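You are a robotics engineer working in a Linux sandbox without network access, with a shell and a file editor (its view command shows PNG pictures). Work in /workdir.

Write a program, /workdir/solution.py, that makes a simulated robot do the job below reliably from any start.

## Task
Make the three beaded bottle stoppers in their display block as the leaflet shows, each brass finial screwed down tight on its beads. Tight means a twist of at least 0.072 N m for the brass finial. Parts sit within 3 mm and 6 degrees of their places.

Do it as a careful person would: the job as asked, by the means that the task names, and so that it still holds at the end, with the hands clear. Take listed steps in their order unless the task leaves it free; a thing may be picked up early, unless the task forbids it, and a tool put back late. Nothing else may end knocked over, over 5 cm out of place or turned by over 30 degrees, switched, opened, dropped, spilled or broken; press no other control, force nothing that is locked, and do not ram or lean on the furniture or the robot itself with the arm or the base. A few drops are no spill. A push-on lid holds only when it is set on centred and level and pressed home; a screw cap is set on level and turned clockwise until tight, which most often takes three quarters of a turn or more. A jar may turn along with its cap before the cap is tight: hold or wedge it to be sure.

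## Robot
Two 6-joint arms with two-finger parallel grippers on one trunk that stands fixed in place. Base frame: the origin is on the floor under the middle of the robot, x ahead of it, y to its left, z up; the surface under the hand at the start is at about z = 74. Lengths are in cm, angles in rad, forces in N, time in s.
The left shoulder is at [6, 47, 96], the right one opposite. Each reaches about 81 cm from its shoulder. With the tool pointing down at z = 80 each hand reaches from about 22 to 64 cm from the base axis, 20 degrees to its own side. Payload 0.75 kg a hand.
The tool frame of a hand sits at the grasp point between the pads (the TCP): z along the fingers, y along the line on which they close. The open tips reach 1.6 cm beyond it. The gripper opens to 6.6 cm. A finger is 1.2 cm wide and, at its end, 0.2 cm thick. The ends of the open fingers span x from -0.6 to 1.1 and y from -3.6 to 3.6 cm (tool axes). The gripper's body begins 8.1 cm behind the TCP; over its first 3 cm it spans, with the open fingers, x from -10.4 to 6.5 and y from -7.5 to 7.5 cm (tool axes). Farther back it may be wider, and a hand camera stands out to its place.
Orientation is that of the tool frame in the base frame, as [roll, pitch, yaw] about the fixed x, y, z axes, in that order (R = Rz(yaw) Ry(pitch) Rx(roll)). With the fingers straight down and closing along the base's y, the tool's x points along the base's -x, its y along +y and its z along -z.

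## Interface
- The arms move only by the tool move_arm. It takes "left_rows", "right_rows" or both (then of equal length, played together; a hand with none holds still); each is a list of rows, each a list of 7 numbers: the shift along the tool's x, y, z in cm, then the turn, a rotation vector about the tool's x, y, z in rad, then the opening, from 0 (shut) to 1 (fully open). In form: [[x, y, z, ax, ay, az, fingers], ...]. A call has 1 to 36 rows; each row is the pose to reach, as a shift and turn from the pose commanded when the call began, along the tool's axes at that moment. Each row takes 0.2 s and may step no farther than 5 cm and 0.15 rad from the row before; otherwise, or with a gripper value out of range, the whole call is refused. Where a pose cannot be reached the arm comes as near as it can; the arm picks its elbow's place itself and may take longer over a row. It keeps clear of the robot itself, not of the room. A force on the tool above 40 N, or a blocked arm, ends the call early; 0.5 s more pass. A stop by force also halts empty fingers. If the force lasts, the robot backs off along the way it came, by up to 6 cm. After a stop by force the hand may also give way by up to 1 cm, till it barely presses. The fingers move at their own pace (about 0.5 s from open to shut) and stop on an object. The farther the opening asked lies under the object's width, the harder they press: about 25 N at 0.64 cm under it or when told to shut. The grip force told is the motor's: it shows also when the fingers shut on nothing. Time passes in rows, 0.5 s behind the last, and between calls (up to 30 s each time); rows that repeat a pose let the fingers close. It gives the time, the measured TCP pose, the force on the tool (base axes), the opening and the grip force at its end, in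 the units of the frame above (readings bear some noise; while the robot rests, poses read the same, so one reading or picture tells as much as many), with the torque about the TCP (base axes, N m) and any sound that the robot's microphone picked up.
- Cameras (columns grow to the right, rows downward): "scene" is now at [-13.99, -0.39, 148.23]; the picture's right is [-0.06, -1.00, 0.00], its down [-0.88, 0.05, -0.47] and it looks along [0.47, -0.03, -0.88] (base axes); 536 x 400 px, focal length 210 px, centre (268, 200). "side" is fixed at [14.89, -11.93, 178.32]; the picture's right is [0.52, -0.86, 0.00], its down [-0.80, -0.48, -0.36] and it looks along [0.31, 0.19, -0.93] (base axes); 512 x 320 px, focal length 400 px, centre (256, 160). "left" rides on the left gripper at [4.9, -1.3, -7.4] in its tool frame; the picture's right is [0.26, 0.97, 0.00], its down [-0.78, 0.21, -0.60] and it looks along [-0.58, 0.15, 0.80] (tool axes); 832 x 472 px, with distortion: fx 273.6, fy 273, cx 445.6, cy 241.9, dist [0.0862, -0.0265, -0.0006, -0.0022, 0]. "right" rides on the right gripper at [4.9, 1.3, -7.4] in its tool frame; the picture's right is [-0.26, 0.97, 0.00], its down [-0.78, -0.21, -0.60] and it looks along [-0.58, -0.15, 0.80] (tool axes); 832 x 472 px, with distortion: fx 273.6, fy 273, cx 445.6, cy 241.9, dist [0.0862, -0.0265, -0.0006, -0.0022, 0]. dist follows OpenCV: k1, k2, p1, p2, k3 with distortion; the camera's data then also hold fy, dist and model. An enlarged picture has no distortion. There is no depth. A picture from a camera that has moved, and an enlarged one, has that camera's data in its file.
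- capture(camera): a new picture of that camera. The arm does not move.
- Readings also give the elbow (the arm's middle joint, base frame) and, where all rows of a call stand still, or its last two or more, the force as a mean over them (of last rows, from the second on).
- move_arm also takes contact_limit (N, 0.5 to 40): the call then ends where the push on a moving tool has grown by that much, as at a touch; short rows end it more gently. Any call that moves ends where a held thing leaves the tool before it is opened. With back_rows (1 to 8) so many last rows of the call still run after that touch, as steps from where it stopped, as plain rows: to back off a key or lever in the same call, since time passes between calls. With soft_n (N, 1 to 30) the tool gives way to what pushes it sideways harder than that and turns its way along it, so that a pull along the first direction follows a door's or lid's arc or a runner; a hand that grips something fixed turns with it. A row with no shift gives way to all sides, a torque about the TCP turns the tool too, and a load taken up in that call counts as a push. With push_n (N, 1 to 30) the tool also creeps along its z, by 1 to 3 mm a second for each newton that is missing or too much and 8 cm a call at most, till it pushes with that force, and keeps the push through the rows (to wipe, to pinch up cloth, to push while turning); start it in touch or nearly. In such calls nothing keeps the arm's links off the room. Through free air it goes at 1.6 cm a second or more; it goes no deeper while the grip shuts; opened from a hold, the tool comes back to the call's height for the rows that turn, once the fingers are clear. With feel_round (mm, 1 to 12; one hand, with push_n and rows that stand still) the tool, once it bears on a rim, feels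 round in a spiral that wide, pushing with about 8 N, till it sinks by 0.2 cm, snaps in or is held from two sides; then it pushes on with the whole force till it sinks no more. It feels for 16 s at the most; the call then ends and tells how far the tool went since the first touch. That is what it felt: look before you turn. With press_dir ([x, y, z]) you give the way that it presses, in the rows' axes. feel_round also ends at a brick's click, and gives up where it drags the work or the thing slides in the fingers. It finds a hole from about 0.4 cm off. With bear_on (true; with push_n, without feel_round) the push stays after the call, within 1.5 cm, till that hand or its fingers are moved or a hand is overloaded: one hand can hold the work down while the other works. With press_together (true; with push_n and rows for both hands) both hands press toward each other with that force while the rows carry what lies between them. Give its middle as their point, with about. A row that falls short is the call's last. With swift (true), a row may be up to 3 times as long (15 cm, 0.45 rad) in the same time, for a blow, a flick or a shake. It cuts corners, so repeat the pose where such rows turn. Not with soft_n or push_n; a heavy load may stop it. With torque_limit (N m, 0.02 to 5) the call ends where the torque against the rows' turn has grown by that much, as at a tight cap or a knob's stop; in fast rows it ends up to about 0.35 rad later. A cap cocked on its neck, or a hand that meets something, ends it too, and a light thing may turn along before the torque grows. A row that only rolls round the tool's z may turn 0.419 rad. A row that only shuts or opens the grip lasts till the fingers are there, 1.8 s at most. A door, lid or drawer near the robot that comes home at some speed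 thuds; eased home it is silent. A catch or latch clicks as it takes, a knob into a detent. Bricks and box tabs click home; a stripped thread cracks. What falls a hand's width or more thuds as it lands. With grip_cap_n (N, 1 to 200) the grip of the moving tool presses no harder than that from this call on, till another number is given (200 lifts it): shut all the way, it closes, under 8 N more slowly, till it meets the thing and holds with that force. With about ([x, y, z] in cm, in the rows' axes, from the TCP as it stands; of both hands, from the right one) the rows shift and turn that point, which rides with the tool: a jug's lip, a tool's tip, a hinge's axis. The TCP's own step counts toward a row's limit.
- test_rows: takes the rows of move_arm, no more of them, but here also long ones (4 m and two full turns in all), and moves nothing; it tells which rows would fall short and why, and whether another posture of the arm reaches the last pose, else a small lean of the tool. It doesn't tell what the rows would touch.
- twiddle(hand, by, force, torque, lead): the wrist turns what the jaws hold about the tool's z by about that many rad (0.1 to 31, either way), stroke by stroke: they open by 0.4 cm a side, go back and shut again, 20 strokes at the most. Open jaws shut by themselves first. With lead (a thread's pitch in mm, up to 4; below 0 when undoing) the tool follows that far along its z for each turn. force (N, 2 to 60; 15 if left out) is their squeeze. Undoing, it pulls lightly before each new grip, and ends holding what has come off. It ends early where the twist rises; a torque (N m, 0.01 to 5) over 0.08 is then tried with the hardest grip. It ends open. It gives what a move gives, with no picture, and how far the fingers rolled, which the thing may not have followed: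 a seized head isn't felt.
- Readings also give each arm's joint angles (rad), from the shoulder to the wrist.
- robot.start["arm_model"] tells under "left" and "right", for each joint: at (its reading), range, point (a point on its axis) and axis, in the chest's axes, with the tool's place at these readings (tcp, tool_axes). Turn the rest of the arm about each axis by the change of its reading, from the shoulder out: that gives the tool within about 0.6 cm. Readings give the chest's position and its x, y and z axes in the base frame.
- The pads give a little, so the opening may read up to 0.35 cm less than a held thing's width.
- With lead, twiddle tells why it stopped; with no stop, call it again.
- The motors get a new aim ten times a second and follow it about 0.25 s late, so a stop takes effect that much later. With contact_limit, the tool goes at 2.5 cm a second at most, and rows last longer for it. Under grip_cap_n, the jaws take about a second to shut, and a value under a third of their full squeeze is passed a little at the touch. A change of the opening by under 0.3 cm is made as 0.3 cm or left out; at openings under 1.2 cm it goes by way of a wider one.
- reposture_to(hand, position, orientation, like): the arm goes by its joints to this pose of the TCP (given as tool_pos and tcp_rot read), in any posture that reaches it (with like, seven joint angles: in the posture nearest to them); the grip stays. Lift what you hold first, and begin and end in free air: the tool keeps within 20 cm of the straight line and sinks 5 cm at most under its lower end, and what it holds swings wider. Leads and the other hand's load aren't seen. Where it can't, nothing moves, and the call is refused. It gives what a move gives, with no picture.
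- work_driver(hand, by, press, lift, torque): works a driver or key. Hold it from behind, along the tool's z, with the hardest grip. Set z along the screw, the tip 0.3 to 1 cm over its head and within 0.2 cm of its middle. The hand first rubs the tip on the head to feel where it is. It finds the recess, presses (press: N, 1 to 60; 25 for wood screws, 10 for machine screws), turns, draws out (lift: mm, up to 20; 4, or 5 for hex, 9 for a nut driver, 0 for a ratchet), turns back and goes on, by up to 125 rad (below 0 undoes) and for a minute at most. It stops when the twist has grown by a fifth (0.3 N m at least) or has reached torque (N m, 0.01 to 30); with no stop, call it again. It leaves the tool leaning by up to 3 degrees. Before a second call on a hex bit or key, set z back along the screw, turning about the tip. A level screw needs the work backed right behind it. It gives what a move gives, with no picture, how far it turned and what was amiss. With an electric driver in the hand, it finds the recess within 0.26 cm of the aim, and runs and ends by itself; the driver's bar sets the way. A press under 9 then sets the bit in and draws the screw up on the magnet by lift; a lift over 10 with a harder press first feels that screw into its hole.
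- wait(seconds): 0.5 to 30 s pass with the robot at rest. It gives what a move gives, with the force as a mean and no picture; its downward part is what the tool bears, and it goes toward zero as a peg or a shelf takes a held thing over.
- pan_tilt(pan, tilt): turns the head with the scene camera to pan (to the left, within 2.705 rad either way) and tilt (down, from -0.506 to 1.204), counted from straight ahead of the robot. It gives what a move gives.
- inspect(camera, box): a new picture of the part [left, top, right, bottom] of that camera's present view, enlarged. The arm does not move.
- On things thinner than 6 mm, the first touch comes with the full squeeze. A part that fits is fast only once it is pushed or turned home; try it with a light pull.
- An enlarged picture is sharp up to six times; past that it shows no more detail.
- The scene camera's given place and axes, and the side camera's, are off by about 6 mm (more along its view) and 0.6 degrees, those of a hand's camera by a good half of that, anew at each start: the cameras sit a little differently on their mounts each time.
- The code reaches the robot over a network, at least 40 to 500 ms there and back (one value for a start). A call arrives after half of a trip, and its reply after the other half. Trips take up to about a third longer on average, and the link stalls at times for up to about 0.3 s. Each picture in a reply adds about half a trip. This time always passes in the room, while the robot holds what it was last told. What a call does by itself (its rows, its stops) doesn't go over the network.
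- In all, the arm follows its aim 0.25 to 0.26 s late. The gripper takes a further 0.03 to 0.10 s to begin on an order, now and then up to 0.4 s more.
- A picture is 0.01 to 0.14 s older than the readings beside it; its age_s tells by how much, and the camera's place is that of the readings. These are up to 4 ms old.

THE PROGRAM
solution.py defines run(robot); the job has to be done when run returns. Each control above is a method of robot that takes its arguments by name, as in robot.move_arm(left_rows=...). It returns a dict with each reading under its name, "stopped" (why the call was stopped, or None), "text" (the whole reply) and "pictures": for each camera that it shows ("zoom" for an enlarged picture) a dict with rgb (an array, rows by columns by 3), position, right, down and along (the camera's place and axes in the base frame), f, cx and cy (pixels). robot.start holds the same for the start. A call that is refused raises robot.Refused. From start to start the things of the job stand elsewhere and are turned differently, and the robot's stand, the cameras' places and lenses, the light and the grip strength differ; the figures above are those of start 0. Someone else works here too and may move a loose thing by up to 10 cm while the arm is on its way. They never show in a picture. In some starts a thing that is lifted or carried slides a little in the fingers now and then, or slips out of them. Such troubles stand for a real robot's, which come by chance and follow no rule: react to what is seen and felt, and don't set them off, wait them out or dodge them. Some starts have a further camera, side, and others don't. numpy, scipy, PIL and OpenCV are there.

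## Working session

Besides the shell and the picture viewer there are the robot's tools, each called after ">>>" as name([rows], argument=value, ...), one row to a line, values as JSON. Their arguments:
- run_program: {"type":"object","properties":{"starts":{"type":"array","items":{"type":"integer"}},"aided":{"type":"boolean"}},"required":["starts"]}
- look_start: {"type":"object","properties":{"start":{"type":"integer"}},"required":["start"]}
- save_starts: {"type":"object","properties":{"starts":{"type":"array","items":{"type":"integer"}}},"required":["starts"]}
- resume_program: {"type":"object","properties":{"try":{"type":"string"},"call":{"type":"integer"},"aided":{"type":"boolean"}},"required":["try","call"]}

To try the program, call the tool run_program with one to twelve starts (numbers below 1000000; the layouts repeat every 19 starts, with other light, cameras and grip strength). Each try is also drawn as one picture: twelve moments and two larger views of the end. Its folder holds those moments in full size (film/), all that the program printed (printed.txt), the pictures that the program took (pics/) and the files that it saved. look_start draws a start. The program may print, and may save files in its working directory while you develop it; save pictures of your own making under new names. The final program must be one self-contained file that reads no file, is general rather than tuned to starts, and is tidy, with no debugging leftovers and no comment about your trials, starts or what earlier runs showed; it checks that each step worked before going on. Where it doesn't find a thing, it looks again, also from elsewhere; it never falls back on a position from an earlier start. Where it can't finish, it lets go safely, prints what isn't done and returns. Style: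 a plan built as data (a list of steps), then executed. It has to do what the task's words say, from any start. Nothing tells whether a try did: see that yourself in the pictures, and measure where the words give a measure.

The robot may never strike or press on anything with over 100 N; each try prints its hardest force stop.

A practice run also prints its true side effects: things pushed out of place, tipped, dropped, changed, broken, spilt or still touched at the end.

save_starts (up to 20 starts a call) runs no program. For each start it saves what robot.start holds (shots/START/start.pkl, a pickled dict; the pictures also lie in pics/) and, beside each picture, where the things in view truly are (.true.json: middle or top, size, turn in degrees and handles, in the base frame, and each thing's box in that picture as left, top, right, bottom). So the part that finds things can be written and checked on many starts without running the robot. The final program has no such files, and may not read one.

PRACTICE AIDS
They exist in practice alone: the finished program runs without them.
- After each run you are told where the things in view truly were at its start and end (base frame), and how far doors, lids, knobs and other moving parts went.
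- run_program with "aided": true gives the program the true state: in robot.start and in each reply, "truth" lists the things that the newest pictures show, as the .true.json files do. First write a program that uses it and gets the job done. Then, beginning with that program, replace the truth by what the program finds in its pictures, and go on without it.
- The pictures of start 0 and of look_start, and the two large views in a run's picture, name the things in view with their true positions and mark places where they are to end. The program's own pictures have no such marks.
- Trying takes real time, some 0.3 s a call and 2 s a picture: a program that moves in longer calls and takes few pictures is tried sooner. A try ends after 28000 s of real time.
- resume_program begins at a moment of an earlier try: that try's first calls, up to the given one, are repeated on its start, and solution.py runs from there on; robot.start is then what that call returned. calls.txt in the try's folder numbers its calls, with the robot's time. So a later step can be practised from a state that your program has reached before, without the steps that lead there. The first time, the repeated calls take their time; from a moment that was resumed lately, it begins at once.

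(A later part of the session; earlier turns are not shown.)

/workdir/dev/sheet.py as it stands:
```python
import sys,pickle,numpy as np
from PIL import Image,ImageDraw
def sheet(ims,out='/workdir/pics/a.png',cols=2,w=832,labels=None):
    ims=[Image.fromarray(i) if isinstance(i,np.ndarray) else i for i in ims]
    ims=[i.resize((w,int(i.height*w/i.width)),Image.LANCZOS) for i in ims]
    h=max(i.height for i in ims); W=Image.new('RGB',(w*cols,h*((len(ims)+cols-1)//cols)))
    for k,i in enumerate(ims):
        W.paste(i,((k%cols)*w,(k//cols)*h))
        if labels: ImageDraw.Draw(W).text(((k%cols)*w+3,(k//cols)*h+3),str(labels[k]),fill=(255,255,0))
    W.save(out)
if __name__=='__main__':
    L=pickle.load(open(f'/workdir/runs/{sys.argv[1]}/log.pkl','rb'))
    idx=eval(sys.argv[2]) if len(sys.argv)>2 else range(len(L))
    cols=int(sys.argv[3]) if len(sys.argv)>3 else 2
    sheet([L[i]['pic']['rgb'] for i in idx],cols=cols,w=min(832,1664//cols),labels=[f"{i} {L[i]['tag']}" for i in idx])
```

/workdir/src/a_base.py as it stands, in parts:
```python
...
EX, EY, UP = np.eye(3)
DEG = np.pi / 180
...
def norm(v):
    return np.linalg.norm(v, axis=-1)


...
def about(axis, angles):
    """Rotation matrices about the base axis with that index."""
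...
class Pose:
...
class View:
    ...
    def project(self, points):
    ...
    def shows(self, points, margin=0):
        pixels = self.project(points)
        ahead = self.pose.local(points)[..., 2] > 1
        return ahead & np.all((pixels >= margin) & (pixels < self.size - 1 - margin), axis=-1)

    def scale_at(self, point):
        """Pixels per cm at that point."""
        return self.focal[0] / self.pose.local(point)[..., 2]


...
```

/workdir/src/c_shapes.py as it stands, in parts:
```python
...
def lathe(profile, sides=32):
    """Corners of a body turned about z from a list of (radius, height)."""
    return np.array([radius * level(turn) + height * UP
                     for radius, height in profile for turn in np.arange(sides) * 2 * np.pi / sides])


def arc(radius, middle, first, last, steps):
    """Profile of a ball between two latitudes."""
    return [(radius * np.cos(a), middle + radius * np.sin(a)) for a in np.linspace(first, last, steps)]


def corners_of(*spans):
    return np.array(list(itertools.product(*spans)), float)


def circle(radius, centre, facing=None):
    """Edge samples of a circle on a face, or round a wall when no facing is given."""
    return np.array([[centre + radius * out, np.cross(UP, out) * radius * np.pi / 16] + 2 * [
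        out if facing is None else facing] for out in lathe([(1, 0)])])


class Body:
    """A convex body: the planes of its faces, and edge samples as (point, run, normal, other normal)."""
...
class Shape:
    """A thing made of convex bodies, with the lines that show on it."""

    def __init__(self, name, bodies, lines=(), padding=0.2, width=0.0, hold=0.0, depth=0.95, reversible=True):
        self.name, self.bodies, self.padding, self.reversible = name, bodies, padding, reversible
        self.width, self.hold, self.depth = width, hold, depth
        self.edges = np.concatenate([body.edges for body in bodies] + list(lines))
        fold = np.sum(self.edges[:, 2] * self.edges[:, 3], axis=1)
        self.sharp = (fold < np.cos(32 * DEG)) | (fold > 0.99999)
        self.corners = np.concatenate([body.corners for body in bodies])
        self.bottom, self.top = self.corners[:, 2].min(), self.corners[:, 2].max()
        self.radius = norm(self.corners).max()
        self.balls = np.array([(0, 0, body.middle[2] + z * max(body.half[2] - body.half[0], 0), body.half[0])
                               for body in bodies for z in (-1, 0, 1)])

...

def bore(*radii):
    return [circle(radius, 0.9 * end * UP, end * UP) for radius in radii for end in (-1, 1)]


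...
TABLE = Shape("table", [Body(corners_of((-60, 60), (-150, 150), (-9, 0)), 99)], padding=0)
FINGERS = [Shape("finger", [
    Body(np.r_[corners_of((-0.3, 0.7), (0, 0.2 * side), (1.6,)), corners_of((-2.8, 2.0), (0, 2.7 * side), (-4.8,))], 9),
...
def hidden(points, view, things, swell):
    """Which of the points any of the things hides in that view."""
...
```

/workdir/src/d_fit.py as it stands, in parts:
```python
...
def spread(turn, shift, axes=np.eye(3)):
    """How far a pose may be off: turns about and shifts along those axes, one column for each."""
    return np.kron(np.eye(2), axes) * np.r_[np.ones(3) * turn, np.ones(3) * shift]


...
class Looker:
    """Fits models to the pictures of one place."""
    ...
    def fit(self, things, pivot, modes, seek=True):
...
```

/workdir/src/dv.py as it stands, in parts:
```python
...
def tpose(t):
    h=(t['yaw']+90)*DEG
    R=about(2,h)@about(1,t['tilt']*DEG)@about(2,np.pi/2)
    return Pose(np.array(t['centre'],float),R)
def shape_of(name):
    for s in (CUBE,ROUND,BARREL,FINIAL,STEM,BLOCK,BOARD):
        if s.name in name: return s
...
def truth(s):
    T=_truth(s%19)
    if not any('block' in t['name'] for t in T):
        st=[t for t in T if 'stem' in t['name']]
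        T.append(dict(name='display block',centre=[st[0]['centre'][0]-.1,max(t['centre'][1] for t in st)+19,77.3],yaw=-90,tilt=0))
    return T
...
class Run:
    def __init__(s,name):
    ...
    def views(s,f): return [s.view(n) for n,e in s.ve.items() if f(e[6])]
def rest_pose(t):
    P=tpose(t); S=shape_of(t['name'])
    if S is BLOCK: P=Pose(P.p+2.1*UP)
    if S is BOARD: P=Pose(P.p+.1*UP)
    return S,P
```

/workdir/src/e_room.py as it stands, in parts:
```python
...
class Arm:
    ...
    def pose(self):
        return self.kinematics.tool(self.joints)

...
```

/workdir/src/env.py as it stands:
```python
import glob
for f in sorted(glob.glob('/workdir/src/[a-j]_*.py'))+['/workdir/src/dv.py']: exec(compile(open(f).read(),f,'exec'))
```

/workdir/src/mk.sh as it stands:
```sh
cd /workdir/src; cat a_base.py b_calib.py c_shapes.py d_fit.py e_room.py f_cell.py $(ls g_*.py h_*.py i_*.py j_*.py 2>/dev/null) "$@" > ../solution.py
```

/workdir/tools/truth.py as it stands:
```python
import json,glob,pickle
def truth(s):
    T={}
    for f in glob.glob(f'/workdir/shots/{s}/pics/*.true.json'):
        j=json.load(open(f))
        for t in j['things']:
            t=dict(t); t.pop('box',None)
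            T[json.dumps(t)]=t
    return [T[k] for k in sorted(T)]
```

View /workdir/pics/a.png

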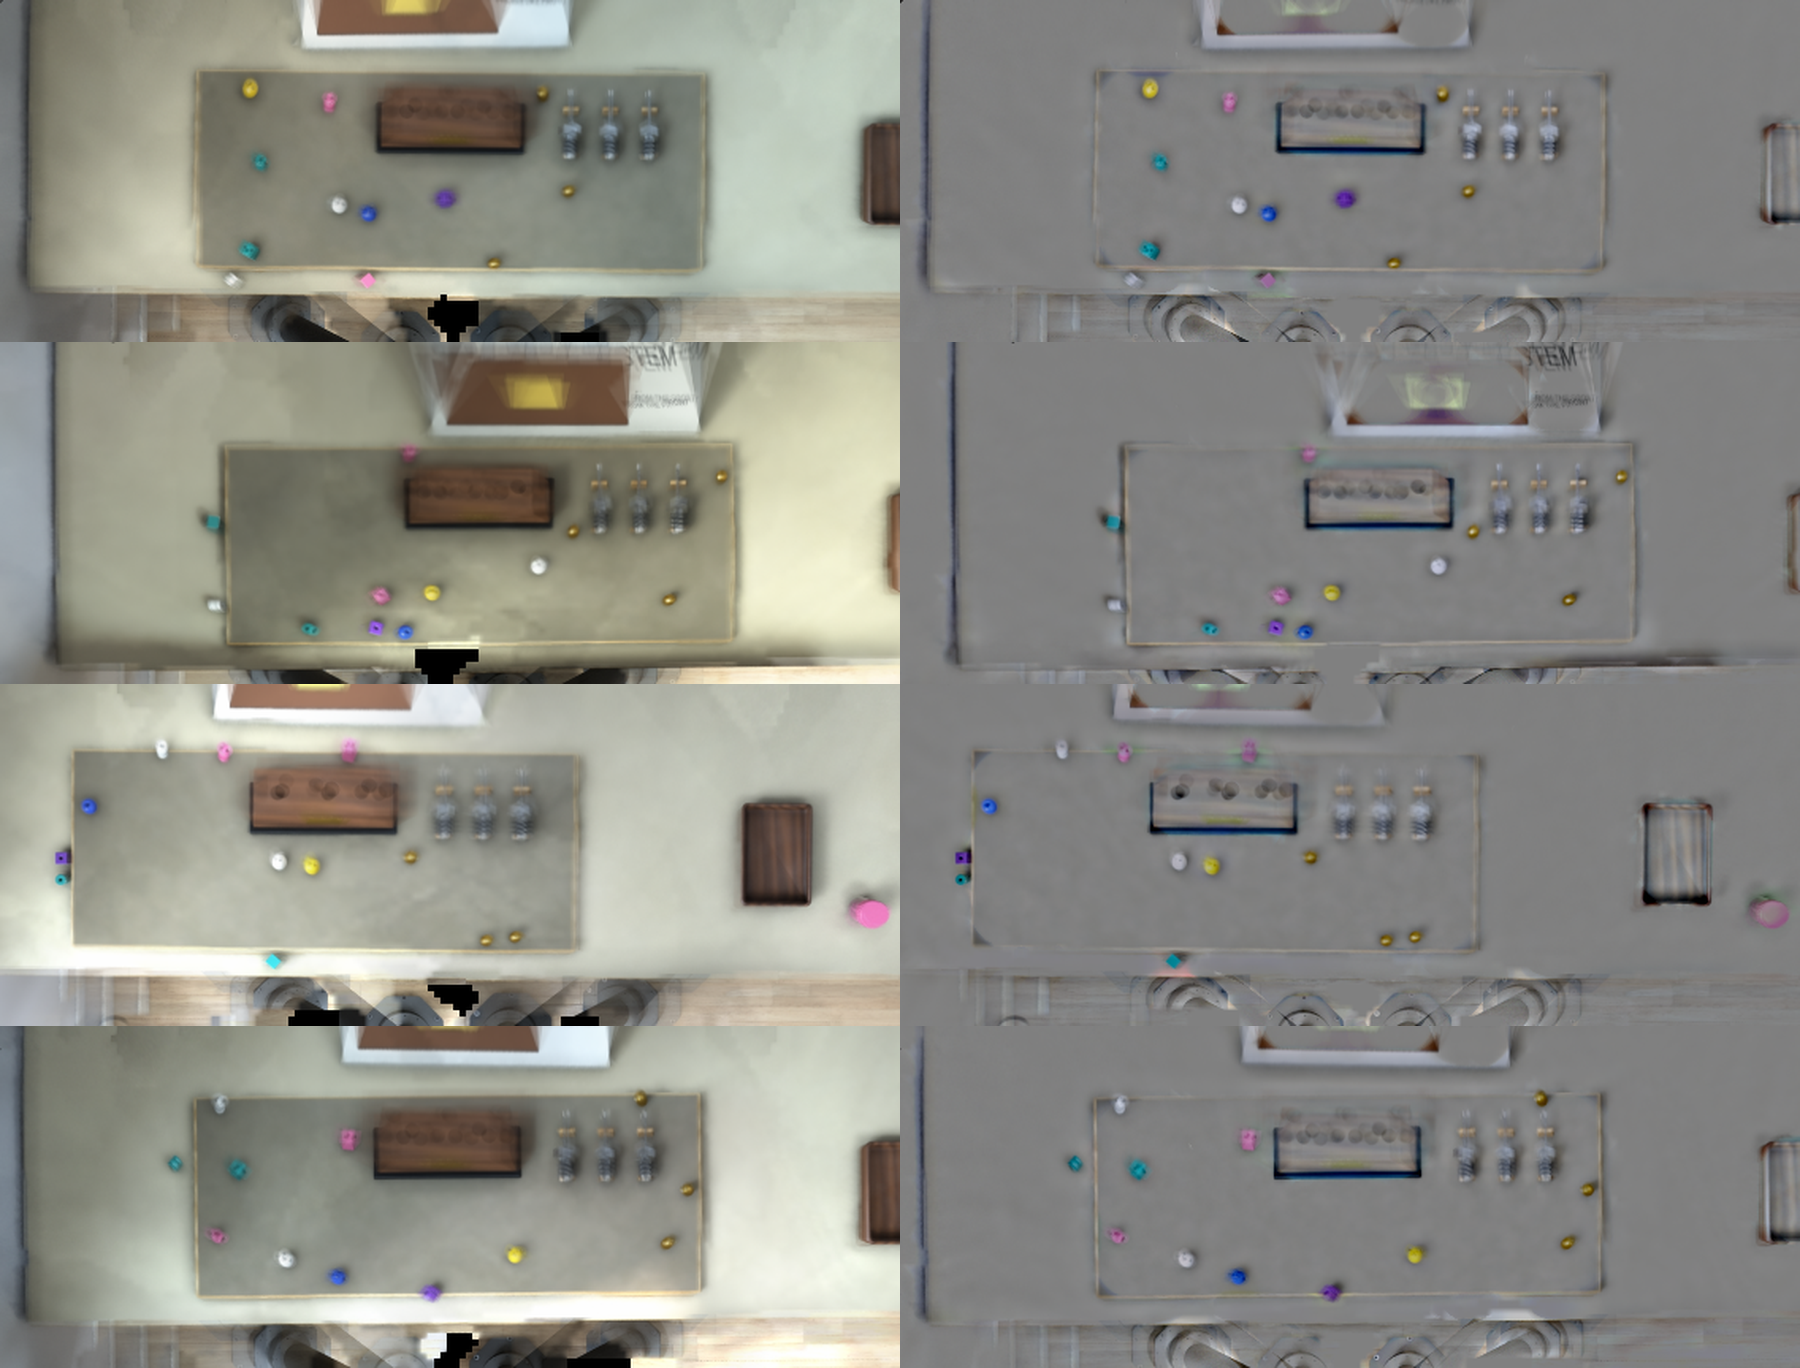

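```bash
cd /workdir/src; python3 - <<'E'
s=open('c_shapes.py').read()
a=s.index('def bore('); b=s.index('FINGERS = ')
s=s[:a]+'''def bore(radius):
    return [circle(radius, 0.9 * end * UP, end * UP) for end in (-1, 1)]


def rounded_box(half, radius):
    corner = np.unique(abs(lathe(arc(radius, 0, 0, np.pi / 2, 4), 12)).round(6), axis=0)
    return np.concatenate([(corner + half - radius) * signs for signs in corners_of(*[(-1, 1)] * 3)])


def leaning(tilt, step, whole=360):
    """Axes whose z is tilted by so many degrees, toward headings a step apart."""
    return [about(2, heading * DEG) @ about(1, tilt * DEG) for heading in range(0, whole, step)]


CUBE = Shape("cube", [Body(rounded_box(np.array([0.925, 0.925, 0.895]), 0.1))], bore(0.29),
             attitudes=leaning(0, 15, 90) + leaning(90, 15, 180), width=1.85)
ROUND = Shape("round", [Body(lathe(arc(1.146, 0, -0.9, 0.9, 9)))], bore(0.345),
              attitudes=leaning(0, 360) + leaning(55, 24) + leaning(75, 24) + leaning(90, 20, 180), width=2.3)
BARREL = Shape("barrel", [Body(lathe([(0.755, 0.9 * end), (0.865, 0.785 * end), (0.865, 0.54 * end), (0.81, 0.45 * end)]))
                          for end in (-1, 1)] + [Body(lathe([(0.81, -0.45), (0.865, -0.36), (0.865, 0.36), (0.81, 0.45)]))],
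               bore(0.34), attitudes=leaning(0, 360) + leaning(90, 18, 180), width=1.73)
FINIAL = Shape("finial", [Body(lathe([(0.81, -0.85), (0.81, 0.15)] + [(r, 0.15 + 0.77 * z) for r, z in arc(0.795, 0, 0.2, 1.45, 6)]))],
               [circle(0.81, 0.15 * UP)], attitudes=leaning(0, 360) + leaning(90, 18), width=1.6, depth=1.08, reversible=False)
STEM = Shape("stem", [Body(lathe([(1.5, -1.9), (1.5, -0.7)], 6)), Body(lathe([(0.19, -0.7), (0.19, 5.33)], 16)),
                      Body(lathe([(0.55, -5.34), (0.81, -4.94), (0.88, -1.9)]))]
             + [Body(lathe([(0.94, z - 0.14), (0.94, z + 0.14)])) for z in (-3.0, -3.7, -4.4)],
             width=3.0, hold=-1.35, depth=0.7, reversible=False)
HOLES = np.outer([7, 0, -7], EY)
BLOCK = Shape("block", [Body(corners_of((-3.16, 3.16), (-10.98, 10.98), (-3.55, 0)), 0.4),
                        Body(corners_of((-3.95, 3.95), (-11.5, 11.5), (-4.2, -3.55)), 0.4)],
              [circle(1.025, hole, UP) for hole in HOLES])
BOARD = Shape("board", [Body(corners_of((-16, 16), (-40, 40), (-1.2, 0)), 1.0)], padding=0)
TABLE = Shape("table", [Body(corners_of((-45, 45), (-150, 150), (-9, 0)), 99)], padding=0)
'''+s[b:]
s=s.replace("""    def __init__(self, name, bodies, lines=(), padding=0.2, width=0.0, hold=0.0, depth=0.95, reversible=True):
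        self.name, self.bodies, self.padding, self.reversible = name, bodies, padding, reversible
        self.width, self.hold, self.depth = width, hold, depth
""","""    def __init__(self, name, bodies, lines=(), padding=0.2, attitudes=(), width=0.0, hold=0.0, depth=0.95,
                 reversible=True):
        self.name, self.bodies, self.padding, self.attitudes = name, bodies, padding, attitudes
        self.width, self.hold, self.depth, self.reversible = width, hold, depth, reversible
""")
open('c_shapes.py','w').write(s)
s=open('dv.py').read()
s=s.replace("""    P=tpose(t); S=shape_of(t['name'])
""","""    P=tpose(t); S=shape_of(t['name'])
    if S is STEM: P=Pose(P.p,P.R@about(2,np.pi/6))
""")
open('dv.py','w').write(s)
E
cat > t8.py <<'E'
exec(open('/workdir/src/env.py').read())
# colour clusters
D={}
for n in sorted(os.listdir('/workdir/runs')):
    if not n.startswith('022'): continue
    r=Run(n); V=r.views(lambda t:t=='survey')
    for t in truth(r.seed):
        S,P=rest_pose(t)
        if S in(BLOCK,BOARD,STEM): continue
        W=[v for v in V if v.shows(P.p,20) and not hidden(P.p[None],v,v.screens+[rest_pose(b) for b in truth(r.seed) if 'block' in b['name']],.4)[0]]
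        W=sorted(W,key=lambda v:norm(v.pose.p-P.p))[:5]
        f=Looker(W,P.p,2).fit([(S,P)],P.p,spread(.05,.3)); Q=f.motion@P
        C=[]
        for v in W:
            u=v.project(Q.p)+lathe([(.3,0),(.5,0),(.65,0)],12)[:,:2]*v.scale_at(Q.p); u=np.rint(u).astype(int); c=v.rgb[u[:,1],u[:,0]].astype(float); C.append(np.median(c/c.sum(1,keepdims=True),0))
        C=np.array(C); D.setdefault(t['name'],[]).append(np.r_[np.median(C,0),C.std(0).max(),f.score,t['tilt']])
for k in sorted(D): d=np.array(D[k]); print(k,d.mean(0)[:3].round(3),d.std(0)[:3].round(3),'view sd',d[:,3].max().round(3),'scores',d[:,4].round(2),d[:,5].max())
E
python3 t8.py
```

```text
blue round bead [0.17 0.26 0.57] [0.01 0.01 0.02] view sd 0.019 scores [0.62 0.42 0.56 0.53 0.67 0.5 ] 125.0
brass finial [0.46 0.38 0.16] [0.01 0.   0.01] view sd 0.014 scores [0.65 0.64 0.63 0.63 0.67 0.69 0.69 0.75 0.72 0.69 0.64 0.67 0.67 0.58 0.68 0.55 0.52 0.63] 88.0
pink barrel bead [0.42 0.24 0.34] [0.01 0.   0.01] view sd 0.011 scores [0.63 0.6  0.5  0.42 0.56 0.49] 0.0
pink cube bead [0.42 0.24 0.34] [0.01 0.01 0.  ] view sd 0.023 scores [0.54 0.53 0.75 0.68 0.58 0.76] 90.0
purple cube bead [0.3 0.2 0.5] [0.01 0.01 0.01] view sd 0.02 scores [0.66 0.59 0.68 0.77 0.73 0.72] 0.0
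teal barrel bead [0.14 0.42 0.43] [0.01 0.01 0.  ] view sd 0.021 scores [0.48 0.53 0.5  0.44 0.56 0.46] 90.0
teal cube bead [0.14 0.43 0.43] [0.01 0.01 0.01] view sd 0.037 scores [0.73 0.64 0.55 0.45 0.68 0.61] 90.0
white barrel bead [0.32 0.34 0.34] [0.01 0.   0.01] view sd 0.007 scores [0.58 0.47 0.59 0.47 0.5  0.46] 90.0
white round bead [0.33 0.34 0.34] [0.01 0.   0.01] view sd 0.007 scores [0.63 0.62 0.52 0.63 0.55 0.44] 0.0
yellow round bead [0.44 0.41 0.14] [0.02 0.01 0.03] view sd 0.069 scores [0.56 0.5  0.69 0.63 0.67 0.59] 0.0
```

```bash
cd /workdir/src; wc -l *.py; cat a_base.py
```

```text
  261 a_base.py
  117 b_calib.py
  144 c_shapes.py
  139 d_fit.py
   65 dv.py
  208 e_room.py
    2 env.py
   97 f_cell.py
   36 mock.py
   37 spy.py
   13 t1.py
   24 t2.py
   30 t3.py
    5 t4.py
   14 t5.py
   38 t6.py
   19 t7.py
   17 t8.py
   17 t_kin.py
   38 x1.py
 1321 total
"""Assemble three beaded bottle stoppers in their display block.

Lengths are in cm, angles in rad and forces in N, all in the robot's base frame.
"""
import itertools
from dataclasses import dataclass, field

import cv2
import numpy as np
from scipy.ndimage import gaussian_filter1d, maximum_filter1d
from scipy.optimize import linear_sum_assignment
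from scipy.spatial import ConvexHull
from scipy.spatial.transform import Rotation

HANDS = ("left", "right")
EX, EY, UP = np.eye(3)
DEG = np.pi / 180
FULL_OPEN = 6.6
TABLE_HEIGHT = 74.0


class Trouble(Exception):
    """A step did not go as planned."""


# ------------------------------------------------------------------ geometry

def norm(v):
    return np.linalg.norm(v, axis=-1)


def unit(v):
    return np.asarray(v, float) / np.maximum(norm(v), 1e-12)[..., None]


def spin(vector):
    """Rotation matrix of a rotation vector."""
    return cv2.Rodrigues(np.asarray(vector, float))[0]


def spin_of(matrix):
    """Rotation vector of a rotation matrix."""
    return Rotation.from_matrix(matrix).as_rotvec()


def about(axis, angles):
    """Rotation matrices about the base axis with that index."""
    i, j = (axis + 1) % 3, (axis + 2) % 3
    matrix = np.zeros(np.shape(angles) + (3, 3))
    matrix[..., axis, axis] = 1
    matrix[..., i, i] = matrix[..., j, j] = np.cos(angles)
    matrix[..., j, i] = np.sin(angles)
    matrix[..., i, j] = -np.sin(angles)
    return matrix


def angle_between(a, b):
    return np.arccos(np.clip(unit(a) @ unit(b), -1, 1))


def swing(a, b):
    """Shortest rotation that takes direction a to direction b."""
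    return spin(unit(np.cross(a, b)) * angle_between(a, b))


def wrap(angle, period=2 * np.pi):
    return (angle + period / 2) % period - period / 2


def level(heading):
    return np.array([np.cos(heading), np.sin(heading), 0.0])


def heading_of(v):
    return np.arctan2(v[1], v[0])


def aim(heading, lean):
    """Tool axes with level jaws, the fingers leaning from straight down toward a heading."""
    return about(2, heading) @ about(1, np.pi - lean)


@dataclass
class Pose:
    p: np.ndarray
    R: np.ndarray = field(default_factory=lambda: np.eye(3))

    def __matmul__(self, other):
        return Pose(self.p + self.R @ other.p, self.R @ other.R)

    @property
    def axis(self):
        return self.R[..., 2]

    def inverse(self):
        return Pose(-self.R.T @ self.p, self.R.T)

    def place(self, points):
        return np.asarray(points, float) @ self.R.T + self.p

    def local(self, points):
        return (np.asarray(points, float) - self.p) @ self.R

    def shifted(self, by):
        return Pose(self.p + by, self.R)

    def raised(self, height):
        return self.shifted(UP * height)

    def nudged(self, gap):
        """Turned on the spot and shifted, by a turn and a shift in base axes."""
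        return Pose(self.p + gap[3:], spin(gap[:3]) @ self.R)

    def gap_to(self, other):
        return np.r_[spin_of(other.R @ self.R.T), other.p - self.p]

    def toward(self, other, share):
        return self.nudged(share * self.gap_to(other))


# ---------------------------------------------------------------- kinematics

class Kinematics:
    """One arm: shoulder, elbow and a roll-bend-roll wrist, and how far it lies from its readings."""

    JOINTS = [0, 1, 3, 4, 5, 6]
    # Spread of the error terms: joint zeros, sag of four joints, camera turn and shift.
    ERROR_SPREAD = np.r_[[1.5 * DEG] * 3, [3 * DEG] * 3, [0.5 * DEG] * 4, [0.4 * DEG] * 3, [0.3] * 3]

    def __init__(self, model, chest):
        points = np.array(model["point"])[self.JOINTS] + chest
        mirror = np.sign(model["axis"][0][2])
        self.signs = np.array([mirror, 1, 1, mirror, 1, mirror])
        self.limits = np.sort(np.array(model["range"])[self.JOINTS] * self.signs[:, None])
        yaw, pitch = self.joints_of(model["at"])[:2]
        self.shoulder = points[1]
        self.upper = (points[2] - points[1]) @ about(2, yaw) @ about(1, pitch) * [1, 0, 1]
        self.fore, self.hand = norm(points[4] - points[2]), norm(np.array(model["tcp"]) + chest - points[4])
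        self.reach = norm(self.upper) + self.fore
        self.errors = np.zeros(len(self.ERROR_SPREAD))

    def joints_of(self, reading):
        return np.array(reading)[self.JOINTS] * self.signs

    def links(self, q):
        """Elbow, wrist and tool pose at one set of joint angles or at many."""
        q = np.asarray(q)
        heading = about(2, q[..., 0])
        forearm = heading @ about(1, q[..., 1] + q[..., 2])
        axes = forearm @ about(2, q[..., 3]) @ about(1, q[..., 4]) @ about(2, q[..., 5])
        elbow = self.shoulder + heading @ about(1, q[..., 1]) @ self.upper
        wrist = elbow + self.fore * forearm[..., 2]
        return elbow, wrist, Pose(wrist + self.hand * axes[..., 2], axes)

    def tool(self, q):
        return self.links(q)[2]

    def spare(self, pose):
        """How much farther the wrist could stretch than this pose needs."""
        return self.reach - norm(pose.p - self.hand * pose.axis - self.shoulder)

    def solutions(self, pose, margin=0.12):
        """The elbow-up joint angles that reach a pose, with the wrist bent either way."""
        wrist = pose.p - self.hand * pose.axis - self.shoulder
        span, upper = norm(wrist), norm(self.upper)
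        if not 10 < span < self.reach:
            return []
        slope = np.arctan2(norm(wrist[:2]), wrist[2])
        rise = np.arccos((upper ** 2 + span ** 2 - self.fore ** 2) / (2 * upper * span))
        drop = np.arccos((self.fore ** 2 + span ** 2 - upper ** 2) / (2 * self.fore * span))
        yaw, pitch = heading_of(wrist), slope - rise - np.arctan2(self.upper[0], self.upper[2])
        rest = (about(2, yaw) @ about(1, slope + drop)).T @ pose.R
        roll, twist = np.arctan2(rest[1, 2], rest[0, 2]), np.arctan2(rest[2, 1], -rest[2, 0])
        bend = np.arccos(np.clip(rest[2, 2], -1, 1))
        wrists = [(roll, bend, twist), (wrap(roll + np.pi), -bend, wrap(twist + np.pi))]
        found = [np.array([yaw, pitch, slope + drop - pitch, *angles]) for angles in wrists]
        return [q for q in found if np.all(q > self.limits[:, 0] + margin) and np.all(q < self.limits[:, 1] - margin)]

    def solve(self, pose, near, margin=0.12):
        """The solution nearest to the given angles, or None out of reach."""
        return min(self.solutions(pose, margin), key=lambda q: norm(q - near), default=None)

    def loads(self, q):
        """Gravity's torque on shoulder, elbow, forearm roll and wrist bend, in units of a usual load."""
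        elbow, wrist, tool = self.links(q)
        upper, fore, hand = elbow - self.shoulder, wrist - elbow, 8 * tool.axis
        across = about(2, q[0])[:, 1]
        bend_axis = spin(unit(fore) * q[3]) @ across
        levers = np.array([2.5 * upper + 1.5 * fore + hand, 1.5 * fore + hand, hand, hand])
        axes = np.array([across, across, unit(fore), bend_axis])
        return (axes[:, 1] * levers[:, 0] - axes[:, 0] * levers[:, 1]) / [70, 40, 8, 8]

    def bend(self, q, errors=None):
        """How far the true joint angles lie from these readings."""
        errors = self.errors if errors is None else errors
        return errors[:6] + np.r_[0, errors[6:10] * self.loads(q), 0]

    def reading_for(self, q):
        return q - self.bend(q - self.errors[:6])

    def true_camera(self, q, told, errors=None):
        errors = self.errors if errors is None else errors
        mount = Pose(errors[13:16], spin(errors[10:13])) @ self.tool(q).inverse() @ told
        return self.tool(q + self.bend(q, errors)) @ mount

    def lead(self, q, motion):
        """How far an aim must lie from the joints, against their sag and friction, to move them that way."""
        shoulder, elbow = self.loads(q)[:2]
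        sag = np.array([0, -0.5 - 14 * shoulder, -1 - 7 * elbow, 0, 0, 0])
        friction = np.array([1.5, 1 + 9.5 * abs(shoulder), 6.5 + 1.5 * abs(elbow), 3, 3, 3])
        return 1e-3 * (sag + friction * np.clip(motion / [0.001, 0.0015, 0.002, 0.003, 0.003, 0.003], -1, 1))


# ------------------------------------------------------------------- cameras

class View:
    """A picture with the camera that took it."""

    def __init__(self, picture, camera):
        self.camera, self.joints, self.screens = camera, None, []
        self.rgb = np.ascontiguousarray(picture["rgb"], np.uint8)
        axes = np.array([picture["right"], picture["down"], picture["along"]], float).T
        self.told = self.pose = Pose(np.array(picture["position"], float), spin(spin_of(axes)))
        self.focal = np.array([picture["f"], picture.get("fy", picture["f"])], float)
        self.centre = np.array([picture["cx"], picture["cy"]], float) - 0.5
        self.lens = np.array(picture.get("dist", np.zeros(5)), float)
        self.size = np.array(self.rgb.shape[1::-1])

    def project(self, points):
        local = self.pose.local(points)
        flat = local[..., :2] / np.maximum(local[..., 2:], 1e-3)
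        if self.lens.any():
            k1, k2, p1, p2, _ = self.lens
            x, y = flat[..., 0], flat[..., 1]
            r2 = np.minimum(x * x + y * y, 3.2)
            gain = 1 + k1 * r2 + k2 * r2 * r2
            flat = np.stack([x * gain + 2 * p1 * x * y + p2 * (r2 + 2 * x * x),
                             y * gain + 2 * p2 * x * y + p1 * (r2 + 2 * y * y)], -1)
        return flat * self.focal + self.centre

    def flat(self, pixels):
        """Pixels as points on the plane one unit ahead of the camera."""
        flat = (np.asarray(pixels, float).reshape(-1, 2) - self.centre) / self.focal
        if self.lens.any():
            flat = cv2.undistortPointsIter(flat[:, None], np.eye(3), self.lens, None, None, (3, 30, 1e-9))[:, 0]
        return flat

    def shows(self, points, margin=0):
        pixels = self.project(points)
        ahead = self.pose.local(points)[..., 2] > 1
        return ahead & np.all((pixels >= margin) & (pixels < self.size - 1 - margin), axis=-1)

    def scale_at(self, point):
        """Pixels per cm at that point."""
        return self.focal[0] / self.pose.local(point)[..., 2]


def meet(origins, rays):
    """The point nearest to all the rays."""
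    across = np.eye(3) - rays[:, :, None] * rays[:, None, :]
    return np.linalg.solve(across.sum(0) + 1e-9 * np.eye(3), np.einsum("nij,nj->i", across, origins))
```

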